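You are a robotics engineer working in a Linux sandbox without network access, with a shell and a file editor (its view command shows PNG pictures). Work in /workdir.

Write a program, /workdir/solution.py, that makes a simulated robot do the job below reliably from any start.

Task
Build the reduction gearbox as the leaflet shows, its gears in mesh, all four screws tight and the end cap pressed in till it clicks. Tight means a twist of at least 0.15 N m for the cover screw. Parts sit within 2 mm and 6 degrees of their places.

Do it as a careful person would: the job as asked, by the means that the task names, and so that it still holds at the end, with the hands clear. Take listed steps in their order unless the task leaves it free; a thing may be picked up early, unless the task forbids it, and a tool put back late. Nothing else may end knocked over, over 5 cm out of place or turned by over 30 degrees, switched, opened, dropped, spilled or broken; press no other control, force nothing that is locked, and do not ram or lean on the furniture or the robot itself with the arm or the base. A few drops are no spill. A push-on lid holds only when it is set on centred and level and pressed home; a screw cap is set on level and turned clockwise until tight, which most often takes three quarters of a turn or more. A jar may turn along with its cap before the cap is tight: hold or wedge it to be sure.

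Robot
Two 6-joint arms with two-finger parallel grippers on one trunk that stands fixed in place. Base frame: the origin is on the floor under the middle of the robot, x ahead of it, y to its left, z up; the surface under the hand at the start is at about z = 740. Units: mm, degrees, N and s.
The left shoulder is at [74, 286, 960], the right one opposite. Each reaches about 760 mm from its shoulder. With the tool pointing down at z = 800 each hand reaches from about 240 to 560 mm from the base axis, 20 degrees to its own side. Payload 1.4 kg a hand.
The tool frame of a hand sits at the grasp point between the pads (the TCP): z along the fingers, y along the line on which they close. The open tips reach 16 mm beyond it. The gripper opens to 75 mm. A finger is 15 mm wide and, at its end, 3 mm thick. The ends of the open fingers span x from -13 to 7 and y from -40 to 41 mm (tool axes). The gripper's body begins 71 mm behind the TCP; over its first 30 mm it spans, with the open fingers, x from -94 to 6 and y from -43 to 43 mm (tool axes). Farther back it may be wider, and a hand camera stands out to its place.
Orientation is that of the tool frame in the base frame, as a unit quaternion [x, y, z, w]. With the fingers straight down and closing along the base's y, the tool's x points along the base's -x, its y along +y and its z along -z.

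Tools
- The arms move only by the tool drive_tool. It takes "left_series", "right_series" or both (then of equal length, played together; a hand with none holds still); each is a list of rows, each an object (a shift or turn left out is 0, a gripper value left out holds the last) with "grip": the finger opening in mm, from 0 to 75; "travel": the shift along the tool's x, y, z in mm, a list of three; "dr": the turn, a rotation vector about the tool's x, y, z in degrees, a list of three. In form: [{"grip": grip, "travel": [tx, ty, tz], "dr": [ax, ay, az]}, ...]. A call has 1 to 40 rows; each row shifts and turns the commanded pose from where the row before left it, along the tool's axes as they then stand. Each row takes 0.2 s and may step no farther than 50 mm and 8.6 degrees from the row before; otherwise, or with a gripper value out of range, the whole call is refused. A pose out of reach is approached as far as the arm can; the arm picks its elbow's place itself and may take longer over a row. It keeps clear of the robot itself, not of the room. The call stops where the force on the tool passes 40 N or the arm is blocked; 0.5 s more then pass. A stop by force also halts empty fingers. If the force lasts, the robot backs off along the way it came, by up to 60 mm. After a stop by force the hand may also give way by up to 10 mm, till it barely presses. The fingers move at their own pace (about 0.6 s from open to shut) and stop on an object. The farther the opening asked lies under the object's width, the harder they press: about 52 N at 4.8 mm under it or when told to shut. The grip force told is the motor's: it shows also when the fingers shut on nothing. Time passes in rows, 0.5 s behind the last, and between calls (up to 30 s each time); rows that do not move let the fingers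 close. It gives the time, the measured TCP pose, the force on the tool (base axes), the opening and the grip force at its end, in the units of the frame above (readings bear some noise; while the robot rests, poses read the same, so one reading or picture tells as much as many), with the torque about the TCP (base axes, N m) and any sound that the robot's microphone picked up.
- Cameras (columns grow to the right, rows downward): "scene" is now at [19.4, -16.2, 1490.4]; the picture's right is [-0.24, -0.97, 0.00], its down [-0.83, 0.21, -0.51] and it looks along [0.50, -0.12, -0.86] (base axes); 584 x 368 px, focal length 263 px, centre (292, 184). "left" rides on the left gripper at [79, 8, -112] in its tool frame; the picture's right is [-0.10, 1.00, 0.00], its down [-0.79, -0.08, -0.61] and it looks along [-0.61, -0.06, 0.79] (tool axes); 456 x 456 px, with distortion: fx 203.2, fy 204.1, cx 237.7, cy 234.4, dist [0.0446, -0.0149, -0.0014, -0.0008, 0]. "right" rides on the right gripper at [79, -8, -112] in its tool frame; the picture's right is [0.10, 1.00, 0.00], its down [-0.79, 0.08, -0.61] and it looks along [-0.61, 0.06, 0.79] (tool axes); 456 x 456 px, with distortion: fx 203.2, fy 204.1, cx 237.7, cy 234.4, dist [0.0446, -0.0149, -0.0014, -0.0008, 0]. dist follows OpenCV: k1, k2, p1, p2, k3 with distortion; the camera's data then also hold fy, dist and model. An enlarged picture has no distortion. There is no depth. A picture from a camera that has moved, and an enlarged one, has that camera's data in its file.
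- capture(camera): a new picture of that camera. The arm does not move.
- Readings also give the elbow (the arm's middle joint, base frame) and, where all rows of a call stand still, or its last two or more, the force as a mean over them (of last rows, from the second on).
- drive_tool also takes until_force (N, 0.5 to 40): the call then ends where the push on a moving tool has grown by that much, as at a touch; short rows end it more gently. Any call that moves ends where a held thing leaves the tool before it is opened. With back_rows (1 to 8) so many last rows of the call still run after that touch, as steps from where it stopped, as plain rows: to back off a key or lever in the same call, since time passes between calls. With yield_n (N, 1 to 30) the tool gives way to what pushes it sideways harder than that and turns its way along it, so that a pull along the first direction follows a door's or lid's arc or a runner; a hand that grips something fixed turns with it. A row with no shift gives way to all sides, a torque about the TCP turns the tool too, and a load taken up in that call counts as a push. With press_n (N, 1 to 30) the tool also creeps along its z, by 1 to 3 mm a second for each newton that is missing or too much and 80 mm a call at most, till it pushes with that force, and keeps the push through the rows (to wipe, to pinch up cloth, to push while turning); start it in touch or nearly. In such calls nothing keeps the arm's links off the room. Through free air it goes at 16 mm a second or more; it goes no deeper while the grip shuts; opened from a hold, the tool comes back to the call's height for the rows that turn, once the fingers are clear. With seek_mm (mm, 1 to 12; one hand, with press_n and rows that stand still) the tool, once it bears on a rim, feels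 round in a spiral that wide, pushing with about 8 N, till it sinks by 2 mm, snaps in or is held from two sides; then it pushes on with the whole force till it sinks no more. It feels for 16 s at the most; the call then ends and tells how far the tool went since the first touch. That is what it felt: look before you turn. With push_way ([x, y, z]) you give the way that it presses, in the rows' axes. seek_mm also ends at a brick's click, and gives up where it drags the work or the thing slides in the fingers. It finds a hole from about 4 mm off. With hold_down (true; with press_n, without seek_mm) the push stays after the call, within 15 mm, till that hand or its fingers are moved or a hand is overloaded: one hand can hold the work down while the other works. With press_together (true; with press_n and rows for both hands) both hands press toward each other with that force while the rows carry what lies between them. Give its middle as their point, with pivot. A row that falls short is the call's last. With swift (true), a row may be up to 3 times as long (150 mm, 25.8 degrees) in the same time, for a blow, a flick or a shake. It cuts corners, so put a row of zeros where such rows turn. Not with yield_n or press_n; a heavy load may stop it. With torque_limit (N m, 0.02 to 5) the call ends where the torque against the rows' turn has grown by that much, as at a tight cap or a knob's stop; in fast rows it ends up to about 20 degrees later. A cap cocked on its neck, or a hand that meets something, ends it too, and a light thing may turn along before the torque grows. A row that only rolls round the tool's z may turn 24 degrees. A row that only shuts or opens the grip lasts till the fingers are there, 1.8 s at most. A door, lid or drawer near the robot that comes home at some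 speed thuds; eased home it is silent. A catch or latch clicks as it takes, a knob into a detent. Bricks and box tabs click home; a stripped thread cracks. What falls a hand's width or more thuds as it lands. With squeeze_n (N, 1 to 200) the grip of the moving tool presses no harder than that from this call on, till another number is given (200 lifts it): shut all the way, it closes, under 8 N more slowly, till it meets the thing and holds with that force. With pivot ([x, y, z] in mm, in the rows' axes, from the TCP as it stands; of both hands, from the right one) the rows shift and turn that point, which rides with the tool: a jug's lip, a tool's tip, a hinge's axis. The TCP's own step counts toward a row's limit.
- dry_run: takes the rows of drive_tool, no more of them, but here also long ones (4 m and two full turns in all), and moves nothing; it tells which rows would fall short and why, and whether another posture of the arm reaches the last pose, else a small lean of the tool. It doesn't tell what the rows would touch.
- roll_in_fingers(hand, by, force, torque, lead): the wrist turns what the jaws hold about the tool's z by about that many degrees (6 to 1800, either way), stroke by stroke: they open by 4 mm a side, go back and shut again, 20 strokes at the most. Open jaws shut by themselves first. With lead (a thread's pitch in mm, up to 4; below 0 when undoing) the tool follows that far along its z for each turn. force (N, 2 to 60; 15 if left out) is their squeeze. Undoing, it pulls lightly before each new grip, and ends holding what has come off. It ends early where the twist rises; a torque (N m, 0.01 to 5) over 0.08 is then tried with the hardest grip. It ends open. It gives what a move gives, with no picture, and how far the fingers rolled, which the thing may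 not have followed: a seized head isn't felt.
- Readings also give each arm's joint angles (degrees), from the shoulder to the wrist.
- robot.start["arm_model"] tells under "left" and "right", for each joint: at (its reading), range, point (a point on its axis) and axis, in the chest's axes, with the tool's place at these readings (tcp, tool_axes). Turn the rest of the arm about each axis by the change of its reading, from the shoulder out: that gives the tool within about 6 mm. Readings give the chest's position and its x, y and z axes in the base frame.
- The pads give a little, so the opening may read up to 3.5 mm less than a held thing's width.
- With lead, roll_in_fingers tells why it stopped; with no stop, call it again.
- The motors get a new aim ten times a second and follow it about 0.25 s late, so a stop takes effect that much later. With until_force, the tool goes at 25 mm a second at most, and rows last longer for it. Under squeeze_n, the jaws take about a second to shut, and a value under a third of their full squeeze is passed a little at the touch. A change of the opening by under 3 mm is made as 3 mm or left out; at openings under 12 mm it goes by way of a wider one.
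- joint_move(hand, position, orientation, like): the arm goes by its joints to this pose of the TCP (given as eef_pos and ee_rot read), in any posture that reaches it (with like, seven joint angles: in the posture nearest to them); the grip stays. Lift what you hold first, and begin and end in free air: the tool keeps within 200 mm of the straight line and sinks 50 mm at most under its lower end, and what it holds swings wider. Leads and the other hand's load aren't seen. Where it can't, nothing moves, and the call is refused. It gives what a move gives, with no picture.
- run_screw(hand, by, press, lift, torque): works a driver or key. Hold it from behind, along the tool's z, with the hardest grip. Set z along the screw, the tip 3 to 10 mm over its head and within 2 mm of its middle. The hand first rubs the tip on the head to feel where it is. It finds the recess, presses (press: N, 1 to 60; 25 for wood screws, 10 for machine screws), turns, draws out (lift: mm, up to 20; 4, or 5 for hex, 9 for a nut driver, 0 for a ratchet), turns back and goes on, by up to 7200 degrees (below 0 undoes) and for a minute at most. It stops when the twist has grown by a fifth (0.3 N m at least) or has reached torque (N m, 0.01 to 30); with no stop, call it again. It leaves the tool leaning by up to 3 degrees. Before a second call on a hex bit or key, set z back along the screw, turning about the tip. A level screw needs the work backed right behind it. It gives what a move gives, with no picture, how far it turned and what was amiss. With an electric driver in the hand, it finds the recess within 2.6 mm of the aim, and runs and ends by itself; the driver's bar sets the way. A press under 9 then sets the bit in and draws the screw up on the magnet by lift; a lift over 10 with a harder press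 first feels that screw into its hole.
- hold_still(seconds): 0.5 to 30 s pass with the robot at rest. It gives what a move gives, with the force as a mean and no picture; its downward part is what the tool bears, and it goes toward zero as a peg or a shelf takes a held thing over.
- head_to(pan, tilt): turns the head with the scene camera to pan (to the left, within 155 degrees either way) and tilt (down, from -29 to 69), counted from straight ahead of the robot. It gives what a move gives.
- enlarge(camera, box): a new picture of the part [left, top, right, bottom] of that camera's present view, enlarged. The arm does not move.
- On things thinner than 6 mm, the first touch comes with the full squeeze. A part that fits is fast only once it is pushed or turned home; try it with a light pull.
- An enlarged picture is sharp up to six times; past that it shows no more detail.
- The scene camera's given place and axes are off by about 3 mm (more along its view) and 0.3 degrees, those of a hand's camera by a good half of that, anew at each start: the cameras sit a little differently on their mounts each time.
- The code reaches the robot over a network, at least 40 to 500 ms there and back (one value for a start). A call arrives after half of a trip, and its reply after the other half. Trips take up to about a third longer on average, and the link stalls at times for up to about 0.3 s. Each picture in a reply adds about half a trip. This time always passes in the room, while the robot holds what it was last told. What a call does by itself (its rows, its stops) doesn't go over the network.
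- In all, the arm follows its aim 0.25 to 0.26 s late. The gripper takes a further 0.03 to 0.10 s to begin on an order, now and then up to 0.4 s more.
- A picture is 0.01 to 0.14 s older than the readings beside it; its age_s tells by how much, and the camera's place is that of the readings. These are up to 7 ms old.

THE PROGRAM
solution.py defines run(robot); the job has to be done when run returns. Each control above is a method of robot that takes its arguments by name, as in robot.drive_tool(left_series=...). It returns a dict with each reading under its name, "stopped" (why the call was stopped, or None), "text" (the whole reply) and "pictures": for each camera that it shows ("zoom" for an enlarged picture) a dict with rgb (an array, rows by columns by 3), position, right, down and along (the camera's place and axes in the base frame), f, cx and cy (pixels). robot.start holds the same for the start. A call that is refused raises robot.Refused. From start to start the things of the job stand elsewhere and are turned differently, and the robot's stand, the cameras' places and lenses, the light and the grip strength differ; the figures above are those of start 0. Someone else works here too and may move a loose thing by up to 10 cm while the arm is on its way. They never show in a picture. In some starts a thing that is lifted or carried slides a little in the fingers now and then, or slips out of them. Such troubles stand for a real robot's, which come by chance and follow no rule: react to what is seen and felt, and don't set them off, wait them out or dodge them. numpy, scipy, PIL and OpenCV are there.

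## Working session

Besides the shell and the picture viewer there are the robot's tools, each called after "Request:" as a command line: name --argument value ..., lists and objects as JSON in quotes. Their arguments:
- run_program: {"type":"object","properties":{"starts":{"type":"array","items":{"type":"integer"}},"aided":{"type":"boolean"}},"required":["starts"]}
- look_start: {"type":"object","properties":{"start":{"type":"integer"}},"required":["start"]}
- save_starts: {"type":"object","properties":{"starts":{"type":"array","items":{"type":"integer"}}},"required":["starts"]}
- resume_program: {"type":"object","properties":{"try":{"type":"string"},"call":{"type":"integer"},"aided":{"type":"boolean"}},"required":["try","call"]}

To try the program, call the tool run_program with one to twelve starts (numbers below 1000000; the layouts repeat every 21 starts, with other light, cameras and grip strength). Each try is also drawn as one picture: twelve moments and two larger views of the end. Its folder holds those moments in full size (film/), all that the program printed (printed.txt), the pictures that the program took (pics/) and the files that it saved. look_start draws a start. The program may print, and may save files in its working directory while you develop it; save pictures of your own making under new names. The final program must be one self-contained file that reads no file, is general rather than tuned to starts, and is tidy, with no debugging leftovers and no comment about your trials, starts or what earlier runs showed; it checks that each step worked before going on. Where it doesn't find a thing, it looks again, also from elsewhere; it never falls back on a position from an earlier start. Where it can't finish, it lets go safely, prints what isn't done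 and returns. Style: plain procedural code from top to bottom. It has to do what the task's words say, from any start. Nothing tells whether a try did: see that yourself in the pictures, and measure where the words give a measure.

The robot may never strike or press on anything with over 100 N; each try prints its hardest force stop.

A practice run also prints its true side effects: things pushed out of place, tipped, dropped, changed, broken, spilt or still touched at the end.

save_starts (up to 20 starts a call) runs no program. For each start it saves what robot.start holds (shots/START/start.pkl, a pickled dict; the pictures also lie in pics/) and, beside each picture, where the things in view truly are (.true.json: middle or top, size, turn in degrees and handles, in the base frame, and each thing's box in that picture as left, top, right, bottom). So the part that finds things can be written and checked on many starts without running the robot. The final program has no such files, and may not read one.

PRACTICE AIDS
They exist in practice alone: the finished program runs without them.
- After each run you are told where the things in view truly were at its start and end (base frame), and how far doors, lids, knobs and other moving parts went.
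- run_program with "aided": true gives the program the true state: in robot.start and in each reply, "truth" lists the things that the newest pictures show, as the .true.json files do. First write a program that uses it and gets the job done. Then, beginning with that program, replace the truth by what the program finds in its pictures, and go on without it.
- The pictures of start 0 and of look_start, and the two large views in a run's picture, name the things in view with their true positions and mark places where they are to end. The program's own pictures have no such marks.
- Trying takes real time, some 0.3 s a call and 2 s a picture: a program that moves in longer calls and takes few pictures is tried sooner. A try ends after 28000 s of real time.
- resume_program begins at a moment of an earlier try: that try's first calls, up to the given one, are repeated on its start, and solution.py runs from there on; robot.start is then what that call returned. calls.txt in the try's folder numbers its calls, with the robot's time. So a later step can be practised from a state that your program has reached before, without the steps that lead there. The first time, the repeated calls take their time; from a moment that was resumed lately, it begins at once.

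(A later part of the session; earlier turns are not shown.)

Request:
run_program --starts '[147,150,162,163,166,149,152,153,155,157,159,164]'

```text
start 147: the program ran to its end; ended at 1769 s after 877 calls; force stops 0; side effects: none; picture: runs/047_start147/film.png
truly, at the start (base frame, mm): gearbox housing middle [469.0, -63.0, 769.0], turned 88.0 degrees; sealed bearing middle [578.0, -189.0, 744.0], turned 119.0 degrees; sealed bearing middle [444.0, 195.0, 744.0], turned 5.0 degrees; sealed bearing middle [559.0, 20.0, 744.0], turned 156.0 degrees; sealed bearing middle [667.0, 161.0, 744.0], turned 147.0 degrees; sealed bearing middle [376.0, -101.0, 744.0], turned -180.0 degrees; sealed bearing middle [343.0, 103.0, 744.0], turned -141.0 degrees; output shaft middle [454.0, 106.0, 780.0], turned 137.0 degrees; cluster gear shaft middle [637.0, -114.0, 768.0], turned 160.0 degrees; input pinion shaft middle [340.0, 192.0, 780.0], turned -163.0 degrees; gearbox cover middle [607.0, -382.0, 749.0], turned 105.0 degrees; end cap middle [376.0, -244.0, 746.0], turned -134.0 degrees; cover screw middle [461.0, -305.0, 745.0], turned 116.0 degrees; cover screw middle [493.0, -376.0, 745.0], turned 0.0 degrees; cover screw middle [377.0, -423.0, 745.0], turned 1.0 degrees; cover screw middle [591.0, -543.0, 745.0], turned -170.0 degrees
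truly, at the end (base frame, mm): gearbox housing middle [416.0, -44.0, 769.0], turned 88.0 degrees; sealed bearing middle [414.0, -88.0, 800.0], turned -28.0 degrees; sealed bearing middle [414.0, -88.0, 751.0], turned 124.0 degrees; sealed bearing middle [418.0, 1.0, 800.0], turned -133.0 degrees; sealed bearing middle [416.0, -44.0, 751.0], turned 172.0 degrees; output shaft middle [418.0, 1.0, 788.0], turned 133.0 degrees; cluster gear shaft middle [416.0, -44.0, 776.0], turned -175.0 degrees; input pinion shaft middle [414.0, -88.0, 788.0], turned 165.0 degrees; gearbox cover middle [416.0, -44.0, 799.0], turned -92.0 degrees; end cap middle [416.0, -44.0, 810.0], turned -107.0 degrees; cover screw middle [448.0, -125.0, 794.0], turned -88.0 degrees; cover screw middle [378.0, -122.0, 794.0], turned -102.0 degrees; cover screw middle [455.0, 35.0, 794.0], turned -131.0 degrees; cover screw middle [385.0, 38.0, 794.0], turned 74.0 degrees

start 150: the program ran to its end; ended at 1546 s after 779 calls; force stops 0; side effects: none; picture: runs/047_start150/film.png
truly, at the start (base frame, mm): gearbox housing middle [465.0, -74.0, 769.0], turned -94.0 degrees; sealed bearing middle [370.0, -38.0, 744.0], turned -49.0 degrees; sealed bearing middle [420.0, 315.0, 744.0], turned 73.0 degrees; sealed bearing middle [645.0, 58.0, 744.0], turned -135.0 degrees; sealed bearing middle [623.0, 133.0, 744.0], turned -173.0 degrees; sealed bearing middle [601.0, -25.0, 744.0], turned 70.0 degrees; sealed bearing middle [423.0, 124.0, 744.0], turned -90.0 degrees; output shaft middle [334.0, 142.0, 780.0], turned -138.0 degrees; cluster gear shaft middle [457.0, 236.0, 768.0], turned 45.0 degrees; input pinion shaft middle [365.0, 312.0, 780.0], turned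 8.0 degrees; gearbox cover middle [580.0, -307.0, 749.0], turned 110.0 degrees; end cap middle [339.0, -229.0, 746.0], turned -67.0 degrees; cover screw middle [361.0, -111.0, 745.0], turned -76.0 degrees; cover screw middle [304.0, -156.0, 745.0], turned 133.0 degrees; cover screw middle [467.0, -344.0, 745.0], turned -147.0 degrees; cover screw middle [382.0, -514.0, 745.0], turned -2.0 degrees
truly, at the end (base frame, mm): gearbox housing middle [464.0, -74.0, 769.0], turned -94.0 degrees; sealed bearing middle [461.0, -119.0, 751.0], turned 21.0 degrees; sealed bearing middle [467.0, -29.0, 800.0], turned 39.0 degrees; sealed bearing middle [464.0, -73.0, 800.0], turned -177.0 degrees; sealed bearing middle [467.0, -29.0, 751.0], turned 124.0 degrees; sealed bearing middle [461.0, -119.0, 800.0], turned 54.0 degrees; sealed bearing middle [464.0, -73.0, 751.0], turned -77.0 degrees; output shaft middle [467.0, -29.0, 788.0], turned -140.0 degrees; cluster gear shaft middle [464.0, -73.0, 776.0], turned 42.0 degrees; input pinion shaft middle [461.0, -119.0, 788.0], turned -39.0 degrees; gearbox cover middle [464.0, -74.0, 799.0], turned -94.0 degrees; end cap middle [464.0, -74.0, 810.0], turned 23.0 degrees; cover screw middle [494.0, -156.0, 794.0], turned -124.0 degrees; cover screw middle [424.0, -151.0, 794.0], turned 109.0 degrees; cover screw middle [505.0, 4.0, 794.0], turned 104.0 degrees; red hex key middle [440.0, -440.0, 796.0], turned -90.0 degrees

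start 162: the program ran to its end; ended at 1993 s after 891 calls; force stops 1, the hardest at 40 N; side effects: none; picture: runs/047_start162/film.png
truly, at the start (base frame, mm): gearbox housing middle [492.0, -133.0, 769.0], turned -141.0 degrees; sealed bearing middle [543.0, 46.0, 744.0], turned 93.0 degrees; sealed bearing middle [412.0, 130.0, 744.0], turned 179.0 degrees; sealed bearing middle [526.0, 286.0, 744.0], turned 8.0 degrees; sealed bearing middle [700.0, 113.0, 744.0], turned 107.0 degrees; sealed bearing middle [597.0, 25.0, 744.0], turned -114.0 degrees; sealed bearing middle [491.0, 45.0, 744.0], turned 28.0 degrees; output shaft middle [503.0, 141.0, 780.0], turned -34.0 degrees; cluster gear shaft middle [653.0, -53.0, 768.0], turned 167.0 degrees; input pinion shaft middle [740.0, 232.0, 780.0], turned -36.0 degrees; gearbox cover middle [700.0, -443.0, 749.0], turned -176.0 degrees; end cap middle [582.0, -296.0, 746.0], turned 113.0 degrees; cover screw middle [735.0, -246.0, 745.0], turned 140.0 degrees; cover screw middle [471.0, -389.0, 745.0], turned -49.0 degrees; cover screw middle [469.0, -498.0, 745.0], turned -176.0 degrees; red hex key middle [540.0, -440.0, 796.0], turned -90.0 degrees
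truly, at the end (base frame, mm): gearbox housing middle [442.0, -77.0, 769.0], turned -95.0 degrees; sealed bearing middle [443.0, -77.0, 751.0], turned 104.0 degrees; sealed bearing middle [438.0, -121.0, 800.0], turned 158.0 degrees; sealed bearing middle [443.0, -77.0, 800.0], turned -43.0 degrees; sealed bearing middle [446.0, -31.0, 800.0], turned 90.0 degrees; sealed bearing middle [447.0, -31.0, 751.0], turned -88.0 degrees; sealed bearing middle [438.0, -121.0, 751.0], turned 83.0 degrees; output shaft middle [447.0, -31.0, 788.0], turned -54.0 degrees; cluster gear shaft middle [443.0, -77.0, 776.0], turned 162.0 degrees; input pinion shaft middle [438.0, -121.0, 788.0], turned -85.0 degrees; gearbox cover middle [442.0, -76.0, 799.0], turned -96.0 degrees; end cap middle [442.0, -76.0, 810.0], turned 154.0 degrees; cover screw middle [415.0, 6.0, 794.0], turned 178.0 degrees

start 163: the program ran to its end; ended at 1969 s after 984 calls; force stops 0; side effects: none; picture: runs/047_start163/film.png
truly, at the start (base frame, mm): gearbox housing middle [592.0, 43.0, 769.0], turned -124.0 degrees; sealed bearing middle [382.0, -93.0, 744.0], turned 38.0 degrees; sealed bearing middle [499.0, 416.0, 744.0], turned 91.0 degrees; sealed bearing middle [412.0, 9.0, 744.0], turned -67.0 degrees; sealed bearing middle [420.0, 323.0, 744.0], turned -87.0 degrees; sealed bearing middle [368.0, 168.0, 744.0], turned 179.0 degrees; sealed bearing middle [526.0, 356.0, 744.0], turned 170.0 degrees; output shaft middle [654.0, -144.0, 780.0], turned -164.0 degrees; cluster gear shaft middle [374.0, 94.0, 768.0], turned -59.0 degrees; input pinion shaft middle [510.0, 294.0, 780.0], turned 118.0 degrees; gearbox cover middle [729.0, -290.0, 749.0],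 turned 0.0 degrees; end cap middle [510.0, -124.0, 746.0], turned -86.0 degrees; cover screw middle [583.0, -127.0, 745.0], turned -135.0 degrees; cover screw middle [569.0, -207.0, 745.0], turned -17.0 degrees; cover screw middle [461.0, -208.0, 745.0], turned 173.0 degrees; cover screw middle [403.0, -396.0, 745.0], turned 146.0 degrees
truly, at the end (base frame, mm): gearbox housing middle [474.0, 10.0, 769.0], turned -96.0 degrees; sealed bearing middle [469.0, -35.0, 751.0], turned 49.0 degrees; sealed bearing middle [474.0, 10.0, 800.0], turned 44.0 degrees; sealed bearing middle [478.0, 55.0, 800.0], turned -165.0 degrees; sealed bearing middle [478.0, 55.0, 751.0], turned -167.0 degrees; sealed bearing middle [474.0, 10.0, 751.0], turned 163.0 degrees; sealed bearing middle [469.0, -35.0, 800.0], turned 122.0 degrees; output shaft middle [478.0, 55.0, 788.0], turned -150.0 degrees; cluster gear shaft middle [474.0, 10.0, 776.0], turned -43.0 degrees; input pinion shaft middle [469.0, -35.0, 788.0], turned 114.0 degrees; gearbox cover middle [474.0, 10.0, 799.0], turned 84.0 degrees; end cap middle [474.0, 10.0, 810.0], turned -120.0 degrees; cover screw middle [517.0, 86.0, 794.0], turned 125.0 degrees; cover screw middle [501.0, -73.0, 794.0], turned 161.0 degrees

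start 166: the program ran to its end; ended at 1692 s after 870 calls; force stops 0; side effects: none; picture: runs/047_start166/film.png
truly, at the start (base frame, mm): gearbox housing middle [537.0, -139.0, 769.0], turned 94.0 degrees; sealed bearing middle [473.0, 314.0, 744.0], turned -135.0 degrees; sealed bearing middle [608.0, 17.0, 744.0], turned -164.0 degrees; sealed bearing middle [389.0, -22.0, 744.0], turned -91.0 degrees; sealed bearing middle [528.0, 198.0, 744.0], turned 171.0 degrees; sealed bearing middle [366.0, 164.0, 744.0], turned -166.0 degrees; sealed bearing middle [674.0, 372.0, 744.0], turned 16.0 degrees; output shaft middle [736.0, 236.0, 780.0], turned 82.0 degrees; cluster gear shaft middle [425.0, 86.0, 768.0], turned 151.0 degrees; input pinion shaft middle [409.0, 298.0, 780.0], turned 29.0 degrees; gearbox cover middle [635.0, -365.0, 749.0], turned -101.0 degrees; end cap middle [364.0, -131.0, 746.0], turned 46.0 degrees; cover screw middle [425.0, -162.0, 745.0], turned 117.0 degrees; cover screw middle [336.0, -296.0, 745.0], turned 164.0 degrees; cover screw middle [464.0, -318.0, 745.0], turned -81.0 degrees; cover screw middle [367.0, -482.0, 745.0], turned -123.0 degrees
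truly, at the end (base frame, mm): gearbox housing middle [477.0, -51.0, 769.0], turned 94.0 degrees; sealed bearing middle [477.0, -51.0, 800.0], turned -178.0 degrees; sealed bearing middle [480.0, -96.0, 800.0], turned -176.0 degrees; sealed bearing middle [480.0, -96.0, 751.0], turned -61.0 degrees; sealed bearing middle [474.0, -6.0, 751.0], turned 144.0 degrees; sealed bearing middle [477.0, -51.0, 751.0], turned 152.0 degrees; sealed bearing middle [474.0, -6.0, 800.0], turned -25.0 degrees; output shaft middle [480.0, -96.0, 788.0], turned 27.0 degrees; cluster gear shaft middle [477.0, -51.0, 776.0], turned 138.0 degrees; input pinion shaft middle [474.0, -6.0, 788.0], turned -14.0 degrees; gearbox cover middle [477.0, -51.0, 799.0], turned 94.0 degrees; end cap middle [477.0, -51.0, 810.0], turned 33.0 degrees; cover screw middle [437.0, 27.0, 794.0], turned -176.0 degrees; cover screw middle [517.0, -128.0, 794.0], turned -116.0 degrees; red hex key middle [490.0, -390.0, 796.0], turned -90.0 degrees

start 149: the program ran to its end; ended at 1578 s after 756 calls; force stops 0; side effects: none; picture: runs/047_start149/film.png
truly, at the start (base frame, mm): gearbox housing middle [499.0, 4.0, 769.0], turned -90.0 degrees; sealed bearing middle [356.0, -37.0, 744.0], turned -177.0 degrees; sealed bearing middle [471.0, 348.0, 744.0], turned 59.0 degrees; sealed bearing middle [603.0, 122.0, 744.0], turned -168.0 degrees; sealed bearing middle [413.0, 320.0, 744.0], turned 167.0 degrees; sealed bearing middle [456.0, 142.0, 744.0], turned -127.0 degrees; sealed bearing middle [388.0, 78.0, 744.0], turned 67.0 degrees; output shaft middle [394.0, 400.0, 780.0], turned 21.0 degrees; cluster gear shaft middle [612.0, -16.0, 768.0], turned -22.0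 degrees; input pinion shaft middle [427.0, 246.0, 780.0], turned 84.0 degrees; gearbox cover middle [719.0, -311.0, 749.0], turned -176.0 degrees; end cap middle [470.0, -126.0, 746.0], turned -100.0 degrees; cover screw middle [556.0, -136.0, 745.0], turned -12.0 degrees; cover screw middle [400.0, -228.0, 756.0], turned -90.0 degrees; cover screw middle [400.0, -272.0, 756.0], turned -90.0 degrees; cover screw middle [330.0, -384.0, 745.0], turned -168.0 degrees
truly, at the end (base frame, mm): gearbox housing middle [499.0, 4.0, 769.0], turned -90.0 degrees; sealed bearing middle [499.0, 49.0, 751.0], turned -160.0 degrees; sealed bearing middle [499.0, 49.0, 800.0], turned 28.0 degrees; sealed bearing middle [499.0, -41.0, 800.0], turned 172.0 degrees; sealed bearing middle [499.0, 5.0, 800.0], turned 141.0 degrees; sealed bearing middle [499.0, 4.0, 751.0], turned -142.0 degrees; sealed bearing middle [499.0, -41.0, 751.0], turned 52.0 degrees; output shaft middle [500.0, 49.0, 788.0], turned -39.0 degrees; cluster gear shaft middle [500.0, 5.0, 776.0], turned -31.0 degrees; input pinion shaft middle [499.0, -41.0, 788.0], turned 55.0 degrees; gearbox cover middle [499.0, 4.0, 799.0], turned -90.0 degrees; end cap middle [499.0, 4.0, 810.0], turned -143.0 degrees; cover screw middle [464.0, -76.0, 794.0], turned -99.0 degrees; cover screw middle [535.0, 84.0, 794.0], turned -68.0 degrees

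start 152: the program ran to its end; ended at 981 s after 546 calls; force stops 0; side effects: none; picture: runs/047_start152/film.png
truly, at the start (base frame, mm): gearbox housing middle [682.0, -65.0, 769.0], turned -43.0 degrees; sealed bearing middle [499.0, 51.0, 744.0], turned -63.0 degrees; sealed bearing middle [412.0, 68.0, 744.0], turned 170.0 degrees; sealed bearing middle [563.0, 217.0, 744.0], turned -121.0 degrees; sealed bearing middle [619.0, 341.0, 744.0], turned 72.0 degrees; sealed bearing middle [783.0, 262.0, 744.0], turned -81.0 degrees; sealed bearing middle [445.0, 220.0, 744.0], turned -6.0 degrees; output shaft middle [763.0, 90.0, 780.0], turned 96.0 degrees; cluster gear shaft middle [517.0, 75.0, 768.0], turned -122.0 degrees; input pinion shaft middle [508.0, 284.0, 780.0], turned -166.0 degrees; gearbox cover middle [688.0, -358.0, 749.0], turned -80.0 degrees; end cap middle [532.0, -14.0, 746.0], turned -160.0 degrees; cover screw middle [550.0, -165.0, 745.0], turned -17.0 degrees; cover screw middle [534.0, -281.0, 746.0], turned 27.0 degrees; cover screw middle [473.0, -315.0, 746.0], turned 44.0 degrees; cover screw middle [474.0, -365.0, 745.0], turned -112.0 degrees
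truly, at the end (base frame, mm): gearbox housing middle [493.0, -5.0, 769.0], turned -87.0 degrees; sealed bearing middle [495.0, -49.0, 751.0], turned -75.0 degrees; sealed bearing middle [495.0, -49.0, 800.0], turned 162.0 degrees; sealed bearing middle [493.0, -5.0, 800.0], turned 25.0 degrees; sealed bearing middle [748.0, 276.0, 744.0], turned -82.0 degrees; sealed bearing middle [493.0, -5.0, 751.0], turned -4.0 degrees; cluster gear shaft middle [493.0, -5.0, 776.0], turned -134.0 degrees; gearbox cover middle [493.0, -4.0, 799.0], turned 93.0 degrees; end cap middle [546.0, -561.0, 746.0], turned 140.0 degrees; cover screw middle [550.0, -165.0, 745.0], turned -17.0 degrees; cover screw middle [534.0, -283.0, 745.0], turned -22.0 degrees; cover screw middle [473.0, -315.0, 746.0], turned 44.0 degrees; cover screw middle [474.0, -365.0, 745.0], turned -112.0 degrees
Stopped because the bearing can't be grasped where it lies. Not done: cover bearing, screw, screw, screw, screw, end cap.

start 153: the program ran to its end; ended at 1602 s after 828 calls; force stops 0; side effects: none; picture: runs/047_start153/film.png
truly, at the start (base frame, mm): gearbox housing middle [528.0, -198.0, 769.0], turned 24.0 degrees; sealed bearing middle [508.0, 418.0, 744.0], turned -126.0 degrees; sealed bearing middle [614.0, 7.0, 744.0], turned -153.0 degrees; sealed bearing middle [413.0, 193.0, 744.0], turned 17.0 degrees; sealed bearing middle [383.0, -41.0, 744.0], turned 47.0 degrees; sealed bearing middle [454.0, 247.0, 744.0], turned -177.0 degrees; sealed bearing middle [325.0, -46.0, 744.0], turned -71.0 degrees; output shaft middle [359.0, 302.0, 780.0], turned 89.0 degrees; cluster gear shaft middle [530.0, 14.0, 768.0], turned 47.0 degrees; input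 pinion shaft middle [350.0, 138.0, 780.0], turned 48.0 degrees; gearbox cover middle [605.0, -433.0, 749.0], turned -59.0 degrees; end cap middle [340.0, -130.0, 746.0], turned 3.0 degrees; cover screw middle [404.0, 29.0, 745.0], turned 129.0 degrees; cover screw middle [350.0, -278.0, 756.0], turned -90.0 degrees; cover screw middle [350.0, -322.0, 756.0], turned -90.0 degrees; cover screw middle [410.0, -307.0, 745.0], turned -41.0 degrees
truly, at the end (base frame, mm): gearbox housing middle [444.0, -106.0, 769.0], turned 67.0 degrees; sealed bearing middle [461.0, -64.0, 800.0], turned 180.0 degrees; sealed bearing middle [426.0, -147.0, 800.0], turned 180.0 degrees; sealed bearing middle [461.0, -64.0, 751.0], turned -4.0 degrees; sealed bearing middle [444.0, -106.0, 751.0], turned 42.0 degrees; output shaft middle [461.0, -64.0, 788.0], turned 53.0 degrees; cluster gear shaft middle [444.0, -106.0, 776.0], turned 41.0 degrees; input pinion shaft middle [426.0, -147.0, 788.0], turned 11.0 degrees; gearbox cover middle [444.0, -105.0, 799.0], turned 67.0 degrees; end cap middle [444.0, -105.0, 810.0], turned -64.0 degrees; cover screw middle [443.0, -18.0, 794.0], turned 134.0 degrees; red hex key middle [440.0, -390.0, 796.0], turned -90.0 degrees

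start 155: the program ran to its end; ended at 467 s after 207 calls; force stops 0; side effects: none; picture: runs/047_start155/film.png
truly, at the start (base frame, mm): gearbox housing middle [443.0, 28.0, 769.0], turned -39.0 degrees; sealed bearing middle [538.0, 268.0, 744.0], turned 107.0 degrees; sealed bearing middle [609.0, 38.0, 744.0], turned 50.0 degrees; sealed bearing middle [445.0, 190.0, 744.0], turned 0.0 degrees; sealed bearing middle [497.0, 220.0, 744.0], turned 102.0 degrees; sealed bearing middle [394.0, 218.0, 744.0], turned -80.0 degrees; sealed bearing middle [664.0, 408.0, 744.0], turned 107.0 degrees; output shaft middle [452.0, 312.0, 780.0], turned -165.0 degrees; cluster gear shaft middle [703.0, 283.0, 768.0], turned -173.0 degrees; input pinion shaft middle [502.0, 197.0, 757.0], turned -90.0 degrees; gearbox cover middle [578.0, -262.0, 749.0], turned 95.0 degrees; end cap middle [524.0, -121.0, 746.0], turned 67.0 degrees; cover screw middle [451.0, -111.0, 745.0], turned -30.0 degrees; cover screw middle [400.0, -228.0, 756.0], turned -90.0 degrees; cover screw middle [333.0, -273.0, 745.0], turned 138.0 degrees; cover screw middle [501.0, -408.0, 745.0], turned 115.0 degrees
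truly, at the end (base frame, mm): gearbox housing middle [443.0, 28.0, 769.0], turned -39.0 degrees; sealed bearing middle [538.0, 268.0, 744.0], turned 107.0 degrees; sealed bearing middle [443.0, 28.0, 751.0], turned 42.0 degrees; sealed bearing middle [478.0, -1.0, 751.0], turned -38.0 degrees; sealed bearing middle [497.0, 220.0, 744.0], turned 102.0 degrees; sealed bearing middle [408.0, 57.0, 751.0], turned -105.0 degrees; sealed bearing middle [664.0, 408.0, 744.0], turned 107.0 degrees; output shaft middle [408.0, 57.0, 788.0], turned 156.0 degrees; cluster gear shaft middle [703.0, 283.0, 768.0], turned -173.0 degrees; input pinion shaft middle [502.0, 197.0, 757.0], turned -90.0 degrees; gearbox cover middle [578.0, -262.0, 749.0], turned 95.0 degrees; end cap middle [524.0, -121.0, 746.0], turned 67.0 degrees; cover screw middle [451.0, -111.0, 745.0], turned -30.0 degrees; cover screw middle [501.0, -408.0, 745.0], turned 115.0 degrees
Stopped because the cluster can't be grasped where it lies. Not done: cluster gear, input pinion, cover, cover bearing, cover bearing, cover bearing, screw, screw, screw, screw, end cap.

start 157: the program ran to its end; ended at 603 s after 247 calls; force stops 0; side effects: none; picture: runs/047_start157/film.png
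truly, at the start (base frame, mm): gearbox housing middle [493.0, -13.0, 769.0], turned -40.0 degrees; sealed bearing middle [512.0, 472.0, 744.0], turned 97.0 degrees; sealed bearing middle [348.0, 50.0, 744.0], turned -25.0 degrees; sealed bearing middle [367.0, 326.0, 744.0], turned 83.0 degrees; sealed bearing middle [475.0, 182.0, 744.0], turned -70.0 degrees; sealed bearing middle [477.0, 124.0, 744.0], turned 76.0 degrees; sealed bearing middle [354.0, 392.0, 744.0], turned 162.0 degrees; output shaft middle [485.0, 277.0, 780.0], turned 8.0 degrees; cluster gear shaft middle [376.0, 191.0, 768.0], turned -155.0 degrees; input pinion shaft middle [716.0, 322.0, 780.0], turned -148.0 degrees; gearbox cover middle [601.0, -273.0, 749.0], turned -84.0 degrees; end cap middle [640.0, 22.0, 746.0], turned -164.0 degrees; cover screw middle [635.0, -145.0, 745.0], turned -67.0 degrees; cover screw middle [400.0, -228.0, 756.0], turned -90.0 degrees; cover screw middle [446.0, -285.0, 745.0], turned 168.0 degrees; cover screw middle [436.0, -391.0, 745.0], turned 164.0 degrees
truly, at the end (base frame, mm): gearbox housing middle [457.0, -19.0, 769.0], turned -71.0 degrees; sealed bearing middle [512.0, 472.0, 744.0], turned 97.0 degrees; sealed bearing middle [471.0, -62.0, 751.0], turned -50.0 degrees; sealed bearing middle [367.0, 326.0, 744.0], turned 83.0 degrees; sealed bearing middle [442.0, 23.0, 751.0], turned -112.0 degrees; sealed bearing middle [457.0, -19.0, 751.0], turned 112.0 degrees; sealed bearing middle [354.0, 392.0, 744.0], turned 162.0 degrees; output shaft middle [442.0, 23.0, 788.0], turned -31.0 degrees; cluster gear shaft middle [463.0, -25.0, 777.0], turned 176.0 degrees; input pinion shaft middle [716.0, 322.0, 780.0], turned -148.0 degrees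; gearbox cover middle [601.0, -273.0, 749.0], turned -84.0 degrees; end cap middle [640.0, 22.0, 746.0], turned -164.0 degrees; cover screw middle [635.0, -145.0, 745.0], turned -67.0 degrees; cover screw middle [446.0, -285.0, 745.0], turned 168.0 degrees
Stopped because the cluster can't be grasped where it lies. Not done: cluster gear, input pinion, cover, cover bearing, cover bearing, cover bearing, screw, screw, screw, screw, end cap.

start 159: the program ran to its end; ended at 1703 s after 847 calls; force stops 0; side effects: none; picture: runs/047_start159/film.png
truly, at the start (base frame, mm): gearbox housing middle [431.0, -288.0, 769.0], turned 92.0 degrees; sealed bearing middle [295.0, 75.0, 744.0], turned 3.0 degrees; sealed bearing middle [477.0, -82.0, 744.0], turned -89.0 degrees; sealed bearing middle [469.0, 309.0, 744.0], turned 139.0 degrees; sealed bearing middle [460.0, 54.0, 744.0], turned 113.0 degrees; sealed bearing middle [622.0, 177.0, 744.0], turned 92.0 degrees; sealed bearing middle [664.0, 37.0, 744.0], turned -161.0 degrees; output shaft middle [381.0, 14.0, 780.0], turned -4.0 degrees; cluster gear shaft middle [595.0, -94.0, 768.0], turned -93.0 degrees; input pinion shaft middle [373.0, 328.0, 780.0], turned 2.0 degrees; gearbox cover middle [593.0, -308.0, 749.0], turned 88.0 degrees; end cap middle [403.0, -126.0, 746.0], turned -156.0 degrees; cover screw middle [274.0, 1.0, 745.0], turned -135.0 degrees; cover screw middle [327.0, -358.0, 745.0], turned 131.0 degrees; cover screw middle [371.0, -419.0, 745.0], turned 168.0 degrees; cover screw middle [650.0, -456.0, 745.0], turned -7.0 degrees
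truly, at the end (base frame, mm): gearbox housing middle [372.0, -137.0, 769.0], turned 92.0 degrees; sealed bearing middle [370.0, -92.0, 751.0], turned -24.0 degrees; sealed bearing middle [370.0, -92.0, 800.0], turned 84.0 degrees; sealed bearing middle [372.0, -137.0, 751.0], turned 85.0 degrees; sealed bearing middle [372.0, -137.0, 800.0], turned 54.0 degrees; sealed bearing middle [373.0, -182.0, 800.0], turned 173.0 degrees; output shaft middle [370.0, -92.0, 788.0], turned -30.0 degrees; cluster gear shaft middle [372.0, -137.0, 776.0], turned -66.0 degrees; input pinion shaft middle [373.0, -182.0, 788.0], turned -56.0 degrees; gearbox cover middle [371.0, -137.0, 799.0], turned 92.0 degrees; end cap middle [371.0, -137.0, 810.0], turned -171.0 degrees; cover screw middle [409.0, -216.0, 794.0], turned 165.0 degrees; cover screw middle [404.0, -56.0, 794.0], turned -8.0 degrees; cover screw middle [334.0, -58.0, 794.0], turned 60.0 degrees; cover screw middle [339.0, -218.0, 794.0], turned -114.0 degrees; red hex key middle [440.0, -490.0, 796.0], turned -90.0 degrees

start 164: the program ran to its end; ended at 2011 s after 987 calls; force stops 0; side effects: none; picture: runs/047_start164/film.png
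truly, at the start (base frame, mm): gearbox housing middle [524.0, -184.0, 769.0], turned -92.0 degrees; sealed bearing middle [356.0, 99.0, 744.0], turned -62.0 degrees; sealed bearing middle [420.0, -117.0, 744.0], turned 22.0 degrees; sealed bearing middle [409.0, 26.0, 744.0], turned 116.0 degrees; sealed bearing middle [383.0, 159.0, 744.0], turned -158.0 degrees; sealed bearing middle [709.0, 149.0, 744.0], turned 16.0 degrees; sealed bearing middle [341.0, -77.0, 744.0], turned -25.0 degrees; output shaft middle [532.0, -3.0, 779.0], turned 68.0 degrees; cluster gear shaft middle [670.0, -62.0, 768.0], turned 3.0 degrees; input pinion shaft middle [426.0, 244.0, 780.0], turned -47.0 degrees; gearbox cover middle [649.0, -220.0, 749.0], turned 96.0 degrees; end cap middle [345.0, -310.0, 746.0], turned -175.0 degrees; cover screw middle [355.0, -181.0, 745.0], turned -70.0 degrees; cover screw middle [430.0, -262.0, 745.0], turned 82.0 degrees; cover screw middle [580.0, -421.0, 745.0], turned 170.0 degrees; cover screw middle [375.0, -550.0, 745.0], turned -50.0 degrees
truly, at the end (base frame, mm): gearbox housing middle [428.0, -55.0, 769.0], turned -92.0 degrees; sealed bearing middle [428.0, -55.0, 751.0], turned -107.0 degrees; sealed bearing middle [426.0, -100.0, 800.0], turned 95.0 degrees; sealed bearing middle [430.0, -10.0, 751.0], turned 155.0 degrees; sealed bearing middle [430.0, -10.0, 800.0], turned -10.0 degrees; output shaft middle [426.0, -100.0, 788.0], turned 49.0 degrees; cluster gear shaft middle [429.0, -55.0, 776.0], turned 27.0 degrees; input pinion shaft middle [430.0, -10.0, 788.0], turned -78.0 degrees; gearbox cover middle [428.0, -55.0, 799.0], turned 88.0 degrees; end cap middle [428.0, -55.0, 810.0], turned -122.0 degrees;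 red hex key middle [490.0, -490.0, 796.0], turned -90.0 degrees
```

```bash
cd /workdir; python lg.py 047_152 | cut -c1-200 | head -70; python lg.py 047_155 4 | cut -c1-200 | head -20
```

```text
##### 047_152
[2 1s] STEP 0
  [20 46s] SLIDE plan housing right 18.0 [683. -68.] -> [483. -8.] yaw 137 -> 92 w 14 at [87. 1.] tilt 47 ['bearing', 'bearing', 'cluster', 'cap'] 2.5s
  [26 74s] SET DOWN [ 439. -402. 740.] lean 0
  [32 85s] SLIDE plan housing right 16.0 [683. -68.] -> [483. -8.] yaw 137 -> 92 w 14 at [87. 1.] tilt 47 ['bearing', 'bearing', 'cap'] 2.8s
  [38 98s] SET DOWN [ 543. -564. 740.] lean 0
  [44 109s] SLIDE plan housing right 14.0 [683. -68.] -> [483. -8.] yaw 137 -> 92 w 14 at [87. 1.] tilt 47 ['bearing', 'bearing'] 1.9s
  [54 124s] SET DOWN [ 449. -183. 740.] lean 0
  [60 132s] SLIDE plan housing right 12.0 [683. -68.] -> [483. -8.] yaw 137 -> 92 w 14 at [87. 1.] tilt 47 ['bearing'] 2.0s
  [71 146s] SET DOWN [ 442. -277. 740.] lean 0
  [77 154s] SLIDE plan housing right 10.0 [683. -68.] -> [483. -8.] yaw 137 -> 92 w 14 at [87. 1.] tilt 47 [] 2.3s
[130 260s] STEP 1 bearing [151 294s] STEP 2 bearing [178 329s] STEP 3 bearing [200 353s] STEP 4 output
  [200 353s] plan output [767. 85. 740.] lean 0 left cost 7.91 stage [546. 193. 740.] lean 0 w 11.6 gap 6 tilts 70 70 0.7s
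  [208 365s] SET DOWN [546. 193. 740.] lean 0
[244 407s] STEP 5 cluster
  [268 445s] WIGGLE from [-0.3 -0.7 3.6]
  [270 453s] WIGGLE from [-0.4 -0.7 6.2]
[275 462s] STEP 6 pinion [304 505s] STEP 7 cover
  [304 505s] SLIDE plan cover right 6.9 [ 687. -362.] -> [ 627. -262.] yaw 100 -> 145 w 8.5 at [63. 1.] tilt 39 [] 6.7s
  [342 584s] STOP stopped in row 5 (right hand): the held thing left the tool; the commanded pose is now the
  [342 584s] TROUBLE stopped in row 5 (right hand): the held thing left the tool; the commanded pose is now the measured one <move,travel,insert,f
  [350 591s] SLIDE plan cover right 4.5 [ 629. -268.] -> [ 649. -288.] yaw 143 -> 143 w 8.5 at [ 59. -10.] tilt 28 [] 6.6s
  [351 591s] plan cover [ 629. -268. 740.] lean 0 right cost 3.52 final w 42 gap 6 tilts 35 35 0.2s
  [374 640s] WIGGLE from [0.4 1.7 5.2]
  [376 648s] sink 4 BLOCKED [-1.02 -0.21 14.41] lean 0.6 [-0.1, 1.3, -6.3]
  [379 651s] WIGGLE from [0.5 0.6 5.8]
  [381 658s] sink 4 BLOCKED [ 0.09 -0.2 13.88] lean 0.1 [0.0, 1.3, -6.8]
  [393 668s] WIGGLE from [-1.9 0.3 2.7]
[397 676s] STEP 8 bearing [434 740s] STEP 9 bearing
  [439 758s] look l bearing q 0.00 None
  [440 758s] look l bearing q 0.00 None
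  [440 758s] TROUBLE the bearing isn't where it was <locate,pick,fetch,f
[487 854s] STEP 10 bearing
  [487 854s] plan bearing [786. 256. 740.] lean 0 left cost inf final w 28 gap 6 tilts 0 0 0.3s
  [487 854s] RAKE plan [786. 256. 740.] cost 10.29 left [-39. 22. 0.] tilt 55
  [487 854s] RAKE bearing
  [497 875s] RAKED [-31.9 17.3 0. ]
  [497 875s] plan bearing [754. 274. 740.] lean 1 left cost inf final w 28 gap 6 tilts 0 0 0.3s
  [497 875s] RAKE plan [754. 274. 740.] cost inf
  [497 875s] TROUBLE the bearing can't be grasped where it lies <fetch,f
  [504 882s] plan bearing [751. 271. 740.] lean 0 left cost inf final w 28 gap 6 tilts 0 0 0.3s
  [504 882s] RAKE plan [751. 271. 740.] cost inf
  [504 882s] TROUBLE the bearing can't be grasped where it lies <fetch,f
  [510 882s] plan bearing [751. 271. 740.] lean 0 left cost inf final w 28 gap 6 tilts 0 0 0.2s
  [510 882s] RAKE plan [751. 271. 740.] cost inf
  [510 882s] TROUBLE the bearing can't be grasped where it lies <fetch,f
  [516 882s] plan bearing [750. 271. 740.] lean 0 left cost inf final w 28 gap 6 tilts 0 0 0.2s
  [516 882s] RAKE plan [750. 271. 740.] cost inf
  [516 882s] TROUBLE the bearing can't be grasped where it lies <fetch,f
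  [522 882s] plan bearing [751. 271. 740.] lean 0 left cost inf final w 28 gap 6 tilts 0 0 0.2s
  [522 882s] RAKE plan [751. 271. 740.] cost inf
  [522 882s] TROUBLE the bearing can't be grasped where it lies <fetch,f
  [528 882s] plan bearing [751. 271. 740.] lean 0 left cost inf final w 28 gap 6 tilts 0 0 0.2s
  [528 882s] RAKE plan [751. 271. 740.] cost inf
  [528 882s] TROUBLE the bearing can't be grasped where it lies <fetch,f
  [534 882s] plan bearing [751. 271. 740.] lean 0 left cost inf final w 28 gap 6 tilts 0 0 0.2s
  [534 882s] RAKE plan [751. 271. 740.] cost inf
  [534 882s] TROUBLE the bearing can't be grasped where it lies <fetch,f
  [540 882s] plan bearing [751. 271. 740.] lean 0 left cost inf final w 28 gap 6 tilts 0 0 0.2s
  [540 882s] RAKE plan [751. 271. 740.] cost inf
  [540 882s] TROUBLE the bearing can't be grasped where it lies <fetch,f
  [546 882s] plan bearing [751. 271. 740.] lean 0 left cost inf final w 28 gap 6 tilts 0 0 0.2s
  [546 882s] RAKE plan [751. 271. 740.] cost inf
  [546 882s] TROUBLE the bearing can't be grasped where it lies <fetch,f
  [546 882s] END built 9 troubles 11
##### 047_155
[97 163s] STEP 4 output [125 192s] STEP 5 cluster
  [127 198s] look l cluster q 0.26 None
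  [127 198s] TROUBLE the cluster isn't where it was <locate,pick,fetch,f
  [134 204s] SCAN gearbox cluster
  [137 225s] look l cluster q 0.20 None
  [138 225s] look l cluster q 0.27 None
  [138 225s] TROUBLE the cluster isn't seen in its seat <inspect,search_gearbox,f
  [138 225s] scanned []
  [138 225s] SCAN cluster
  [142 233s] scanned [array([678., 298., 740.])]
  [144 239s] look l cluster q 0.09 None
  [144 239s] TROUBLE the cluster isn't where it was <locate,pick,fetch,f
  [151 246s] SCAN gearbox cluster
  [154 264s] look l cluster q 0.19 None
  [155 264s] look l cluster q 0.32 None
  [155 264s] TROUBLE the cluster isn't seen in its seat <inspect,search_gearbox,f
  [155 264s] scanned []
  [155 264s] SCAN cluster
  [159 272s] scanned [array([641., 284., 771.])]
```

```bash
cd /workdir && awk '/STEP 5/,0' runs/047_start157/log.txt | cut -c1-180 | head -100; for s in 147 150 162 163 166 149 153 159 164; do echo == $s; grep -E "TROUBLE|SHORT|Traceback|STOP stopped.*force" runs/047_start$s/log.txt | cut -c1-200; done
```

```text
[164 313s] ==== STEP 5 cluster
[164 313s]  plan cluster [374. 188. 740.] lean 0 left cost 0.39 final w 17.1 gap 6 tilts 20 20 0.2s
[164 313s]  PICK cluster left
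[166 318s]    look l cluster q 0.90 [ 1.4  0.5 -3.3  0.5  0.2 -0. ]
[168 319s]    look l cluster q 0.89 [-0.1 -0.4  0.4  0.1  0.  -0. ]
[170 322s]   picked 16.0 50.9 [-0.7  0.   0.2 -0.1 -0.1  0. ]
[172 325s]    look l cluster q 0.81 [-0.  -0.   0.2  0.2 -0.   0. ]
[173 325s]    look l gearbox q 0.82 [ 0.8 -0.6  1.3  0.2  0.4 -0. ]
[174 325s]    look l gearbox q 0.77 [-0.3  0.2  1.3  0.2  0.3  0. ]
[176 328s]    look l gearbox q 0.77 [-0.6 -0.3  1.3  0.2  0.5  0.1]
[176 328s]   aligned 62 [-1.05  0.44 61.  ] lean 0.4
[177 328s]    look l gearbox q 0.75 [-0.3  0.3  1.3  0.3  0.5  0. ]
[179 332s]    look l gearbox q 0.82 [-0.8  0.5  0.7 -0.4  0.6 -0.4]
[181 334s]    look l gearbox q 0.81 [-1.6  1.3  0.9 -0.5  0.5 -0.2]
[183 336s]    look l gearbox q 0.80 [-0.6 -0.7  1.3 -0.2  0.4  0.3]
[185 338s]    look l gearbox q 0.85 [-0.2 -0.2  1.  -0.6  0.5 -0.3]
[185 338s]   aligned 16 [ 1.7  -0.3  17.57] lean 0.1
[186 341s]   sink 8 ok [ 0.98 -0.29 10.58] lean 0.2 [-0.3, 0.3, -1.7]
[187 342s]    WIGGLE from [ 2.7 -2.6  3.5]
[188 348s]   sink 3 ok [ 7.4  -1.83  5.94] lean 1.6 [2.7, -2.4, 0.7]
[189 350s]    WIGGLE from [ 5.8 -4.9  4.2]
[190 356s]   sink -1 ok [11.17 -2.4   2.55] lean 2.2 [3.6, -3.4, 4.5]
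[190 356s]   let go 16.0
[193 358s]    look l gearbox q 0.78 [ 1.1 -0.9  0.6  0.2  0.3  0.3]
[194 358s]    look l cluster q 0.38 None
[195 358s]    look l cluster q 0.71 [-10.6   0.9  -1.    4.6  20.   -0.8]
[195 358s]   INSPECT cluster [-1.94  0.25  8.85] lean 17.6
[195 358s] TROUBLE the cluster has missed its seat < ['require', 'install', 'f', 'persist', 'run', 'run']
[202 367s]  SURVEY 14s yaw 108.7 clu[461 -31]L18 hou[452 -24] cov[ 593 -278] bea[354 389] bea[515 468] bea[367 323] cap[638  16] pin[718 316] scr[ 393 -232] scr[ 629 -152]L77 scr[ 
[202 367s]  plan cluster [454. -26. 749.] lean 18 right cost 0.43 final w 17.1 gap 6 tilts 4 20 0.4s
[202 367s]  PICK cluster right
[204 389s]    look r cluster q 0.53 [   5.5  -37.5   43.6 -104.3  100.4   11.2]
[204 389s]   REPLAN
[204 389s]  plan cluster [452. -70. 798.] lean 146 left cost inf final w 17.1 gap 6 tilts -34 0 18.6s
[204 389s] TROUBLE the cluster can't be grasped where it lies < ['require', 'fetch', 'install', 'f', 'persist', 'run']
[211 425s]  SURVEY 15s yaw 108.7 clu[460 -56]L146 hou[452 -24] cov[ 593 -278] bea[354 390] bea[515 468] bea[367 323] cap[638  16] pin[718 316] scr[ 393 -232] scr[ 629 -152]L77 scr[
[211 425s]  plan cluster [452. -70. 798.] lean 146 left cost inf final w 17.1 gap 6 tilts -34 0 15.1s
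[211 425s] TROUBLE the cluster can't be grasped where it lies < ['require', 'fetch', 'install', 'f', 'persist', 'run']
[217 425s]  SURVEY 12s yaw 108.7 clu[460 -56]L146 hou[452 -24] cov[ 593 -278] bea[354 390] bea[515 468] bea[367 323] cap[638  16] pin[718 316] scr[ 393 -232] scr[ 630 -152]L77 scr[
[217 425s]  plan cluster [452. -70. 798.] lean 146 left cost inf final w 17.1 gap 6 tilts -34 0 14.6s
[217 425s] TROUBLE the cluster can't be grasped where it lies < ['require', 'fetch', 'install', 'f', 'persist', 'run']
[223 425s]  SURVEY 12s yaw 108.7 clu[460 -56]L146 hou[452 -24] cov[ 593 -278] bea[354 390] bea[515 468] bea[367 323] cap[638  16] pin[718 316] scr[ 393 -232] scr[ 629 -152]L77 scr[
[223 425s]  plan cluster [452. -70. 798.] lean 146 left cost inf final w 17.1 gap 6 tilts -34 0 15.1s
[223 425s] TROUBLE the cluster can't be grasped where it lies < ['require', 'fetch', 'install', 'f', 'persist', 'run']
[229 425s]  SURVEY 12s yaw 108.7 clu[460 -56]L146 hou[452 -24] cov[ 594 -278] bea[354 390] bea[515 468] bea[367 323] cap[638  16] pin[718 316] scr[ 393 -232] scr[ 630 -152]L77 scr[
[229 425s]  plan cluster [452. -70. 798.] lean 146 left cost inf final w 17.1 gap 6 tilts -34 0 16.9s
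[229 425s] TROUBLE the cluster can't be grasped where it lies < ['require', 'fetch', 'install', 'f', 'persist', 'run']
[235 425s]  SURVEY 13s yaw 108.7 clu[460 -56]L146 hou[452 -24] cov[ 593 -278] bea[354 390] bea[515 468] bea[367 323] cap[638  16] pin[718 316] scr[ 393 -232] scr[ 630 -152]L77 scr[
[235 425s]  plan cluster [452. -70. 798.] lean 146 left cost inf final w 17.1 gap 6 tilts -34 0 16.3s
[235 425s] TROUBLE the cluster can't be grasped where it lies < ['require', 'fetch', 'install', 'f', 'persist', 'run']
[241 425s]  SURVEY 14s yaw 108.7 clu[460 -56]L146 hou[452 -24] cov[ 593 -278] bea[354 390] bea[515 468] bea[367 323] cap[638  16] pin[718 316] scr[ 393 -232] scr[ 630 -152]L77 scr[
[241 425s]  plan cluster [452. -70. 798.] lean 146 left cost inf final w 17.1 gap 6 tilts -34 0 14.8s
[241 425s] TROUBLE the cluster can't be grasped where it lies < ['require', 'fetch', 'install', 'f', 'persist', 'run']
[247 425s]  SURVEY 13s yaw 108.7 clu[460 -56]L146 hou[452 -24] cov[ 594 -278] bea[354 390] bea[515 468] bea[367 323] cap[638  16] pin[718 316] scr[ 393 -232] scr[ 630 -152]L77 scr[
[247 425s]  plan cluster [452. -70. 798.] lean 146 left cost inf final w 17.1 gap 6 tilts -34 0 16.6s
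[247 425s] TROUBLE the cluster can't be grasped where it lies < ['require', 'fetch', 'install', 'f', 'persist', 'run']
[247 425s] END built 4 troubles 9
== 147
[272 500s] TROUBLE the cover isn't where it was < ['locate', 'pick', 'fetch', 'install', 'f', 'persist']
[747 1475s] TROUBLE the fingers have missed the screw < ['pick', 'fetch', 'install', 'f', 'persist', 'run']
== 150
[203 312s] TROUBLE the cover isn't where it was < ['locate', 'pick', 'fetch', 'install', 'f', 'persist']
== 162
[458 935s] STOP stopped in row 1 (right hand): the force on the tool passed its limit at 40 N (the reading
[611 1278s] TROUBLE the fingers have missed the screw < ['pick', 'fetch', 'install', 'f', 'persist', 'run']
[752 1610s] TROUBLE the fingers have missed the screw < ['pick', 'fetch', 'install', 'f', 'persist', 'run']
== 163
[304 542s] TROUBLE the pinion has missed its seat < ['require', 'install', 'f', 'persist', 'run', 'run']
[677 1264s] TROUBLE the screw isn't home < ['require', 'install', 'f', 'persist', 'run', 'run']
[708 1325s] TROUBLE the screw isn't where it was < ['locate', 'pick', 'fetch', 'install', 'f', 'persist']
[719 1353s] TROUBLE the screw isn't seen in its seat < ['inspect', 'search_gearbox', 'install', 'f', 'persist', 'run']
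[852 1645s] TROUBLE no screw is found < ['require', 'install', 'f', 'persist', 'run', 'run']
== 166
[12 30s]    SHORT [-31.  -0.  -4.] at [ 572. -178.  881.] 29
[12 30s] TROUBLE the arm doesn't get where it should < ['require', 'move', 'travel', 'calibrate_arms', 'calibrate', 'prepare']
[13 33s]    SHORT [-395. -124.   65.] at [ 485. -446.  935.] 29
== 149
== 153
[499 905s] TROUBLE the gearbox isn't seen where it was < ['require', 'look_at_gearbox', 'insert', 'install', 'f', 'persist']
[529 968s] TROUBLE the gearbox isn't seen where it was < ['require', 'look_at_gearbox', 'sight', 'align', 'insert', 'install']
== 159
== 164
[176 353s] TROUBLE the output isn't where it was < ['locate', 'pick', 'fetch', 'install', 'f', 'persist']
[187 400s] TROUBLE the output isn't where it was < ['locate', 'pick', 'fetch', 'install', 'f', 'persist']
[198 436s] TROUBLE the output isn't seen in its seat < ['inspect', 'search_gearbox', 'install', 'f', 'persist', 'run']
[201 436s] TROUBLE the output isn't seen in its seat < ['inspect', 'search_gearbox', 'install', 'f', 'persist', 'run']
[227 499s] TROUBLE no output is found < ['require', 'install', 'f', 'persist', 'run', 'run']
[236 520s] TROUBLE the output isn't where it was < ['locate', 'pick', 'fetch', 'install', 'f', 'persist']
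[247 545s] TROUBLE the output isn't seen in its seat < ['inspect', 'search_gearbox', 'install', 'f', 'persist', 'run']
[250 545s] TROUBLE the output isn't seen in its seat < ['inspect', 'search_gearbox', 'install', 'f', 'persist', 'run']
[276 606s] TROUBLE no output is found < ['require', 'install', 'f', 'persist', 'run', 'run']
[285 628s] TROUBLE the output isn't where it was < ['locate', 'pick', 'fetch', 'install', 'f', 'persist']
[296 655s] TROUBLE the output isn't seen in its seat < ['inspect', 'search_gearbox', 'install', 'f', 'persist', 'run']
[299 655s] TROUBLE the output isn't seen in its seat < ['inspect', 'search_gearbox', 'install', 'f', 'persist', 'run']
[325 718s] TROUBLE no output is found < ['require', 'install', 'f', 'persist', 'run', 'run']
[598 1158s] TROUBLE the bearing isn't seen in its seat < ['inspect', 'install', 'f', 'persist', 'run', 'run']
```

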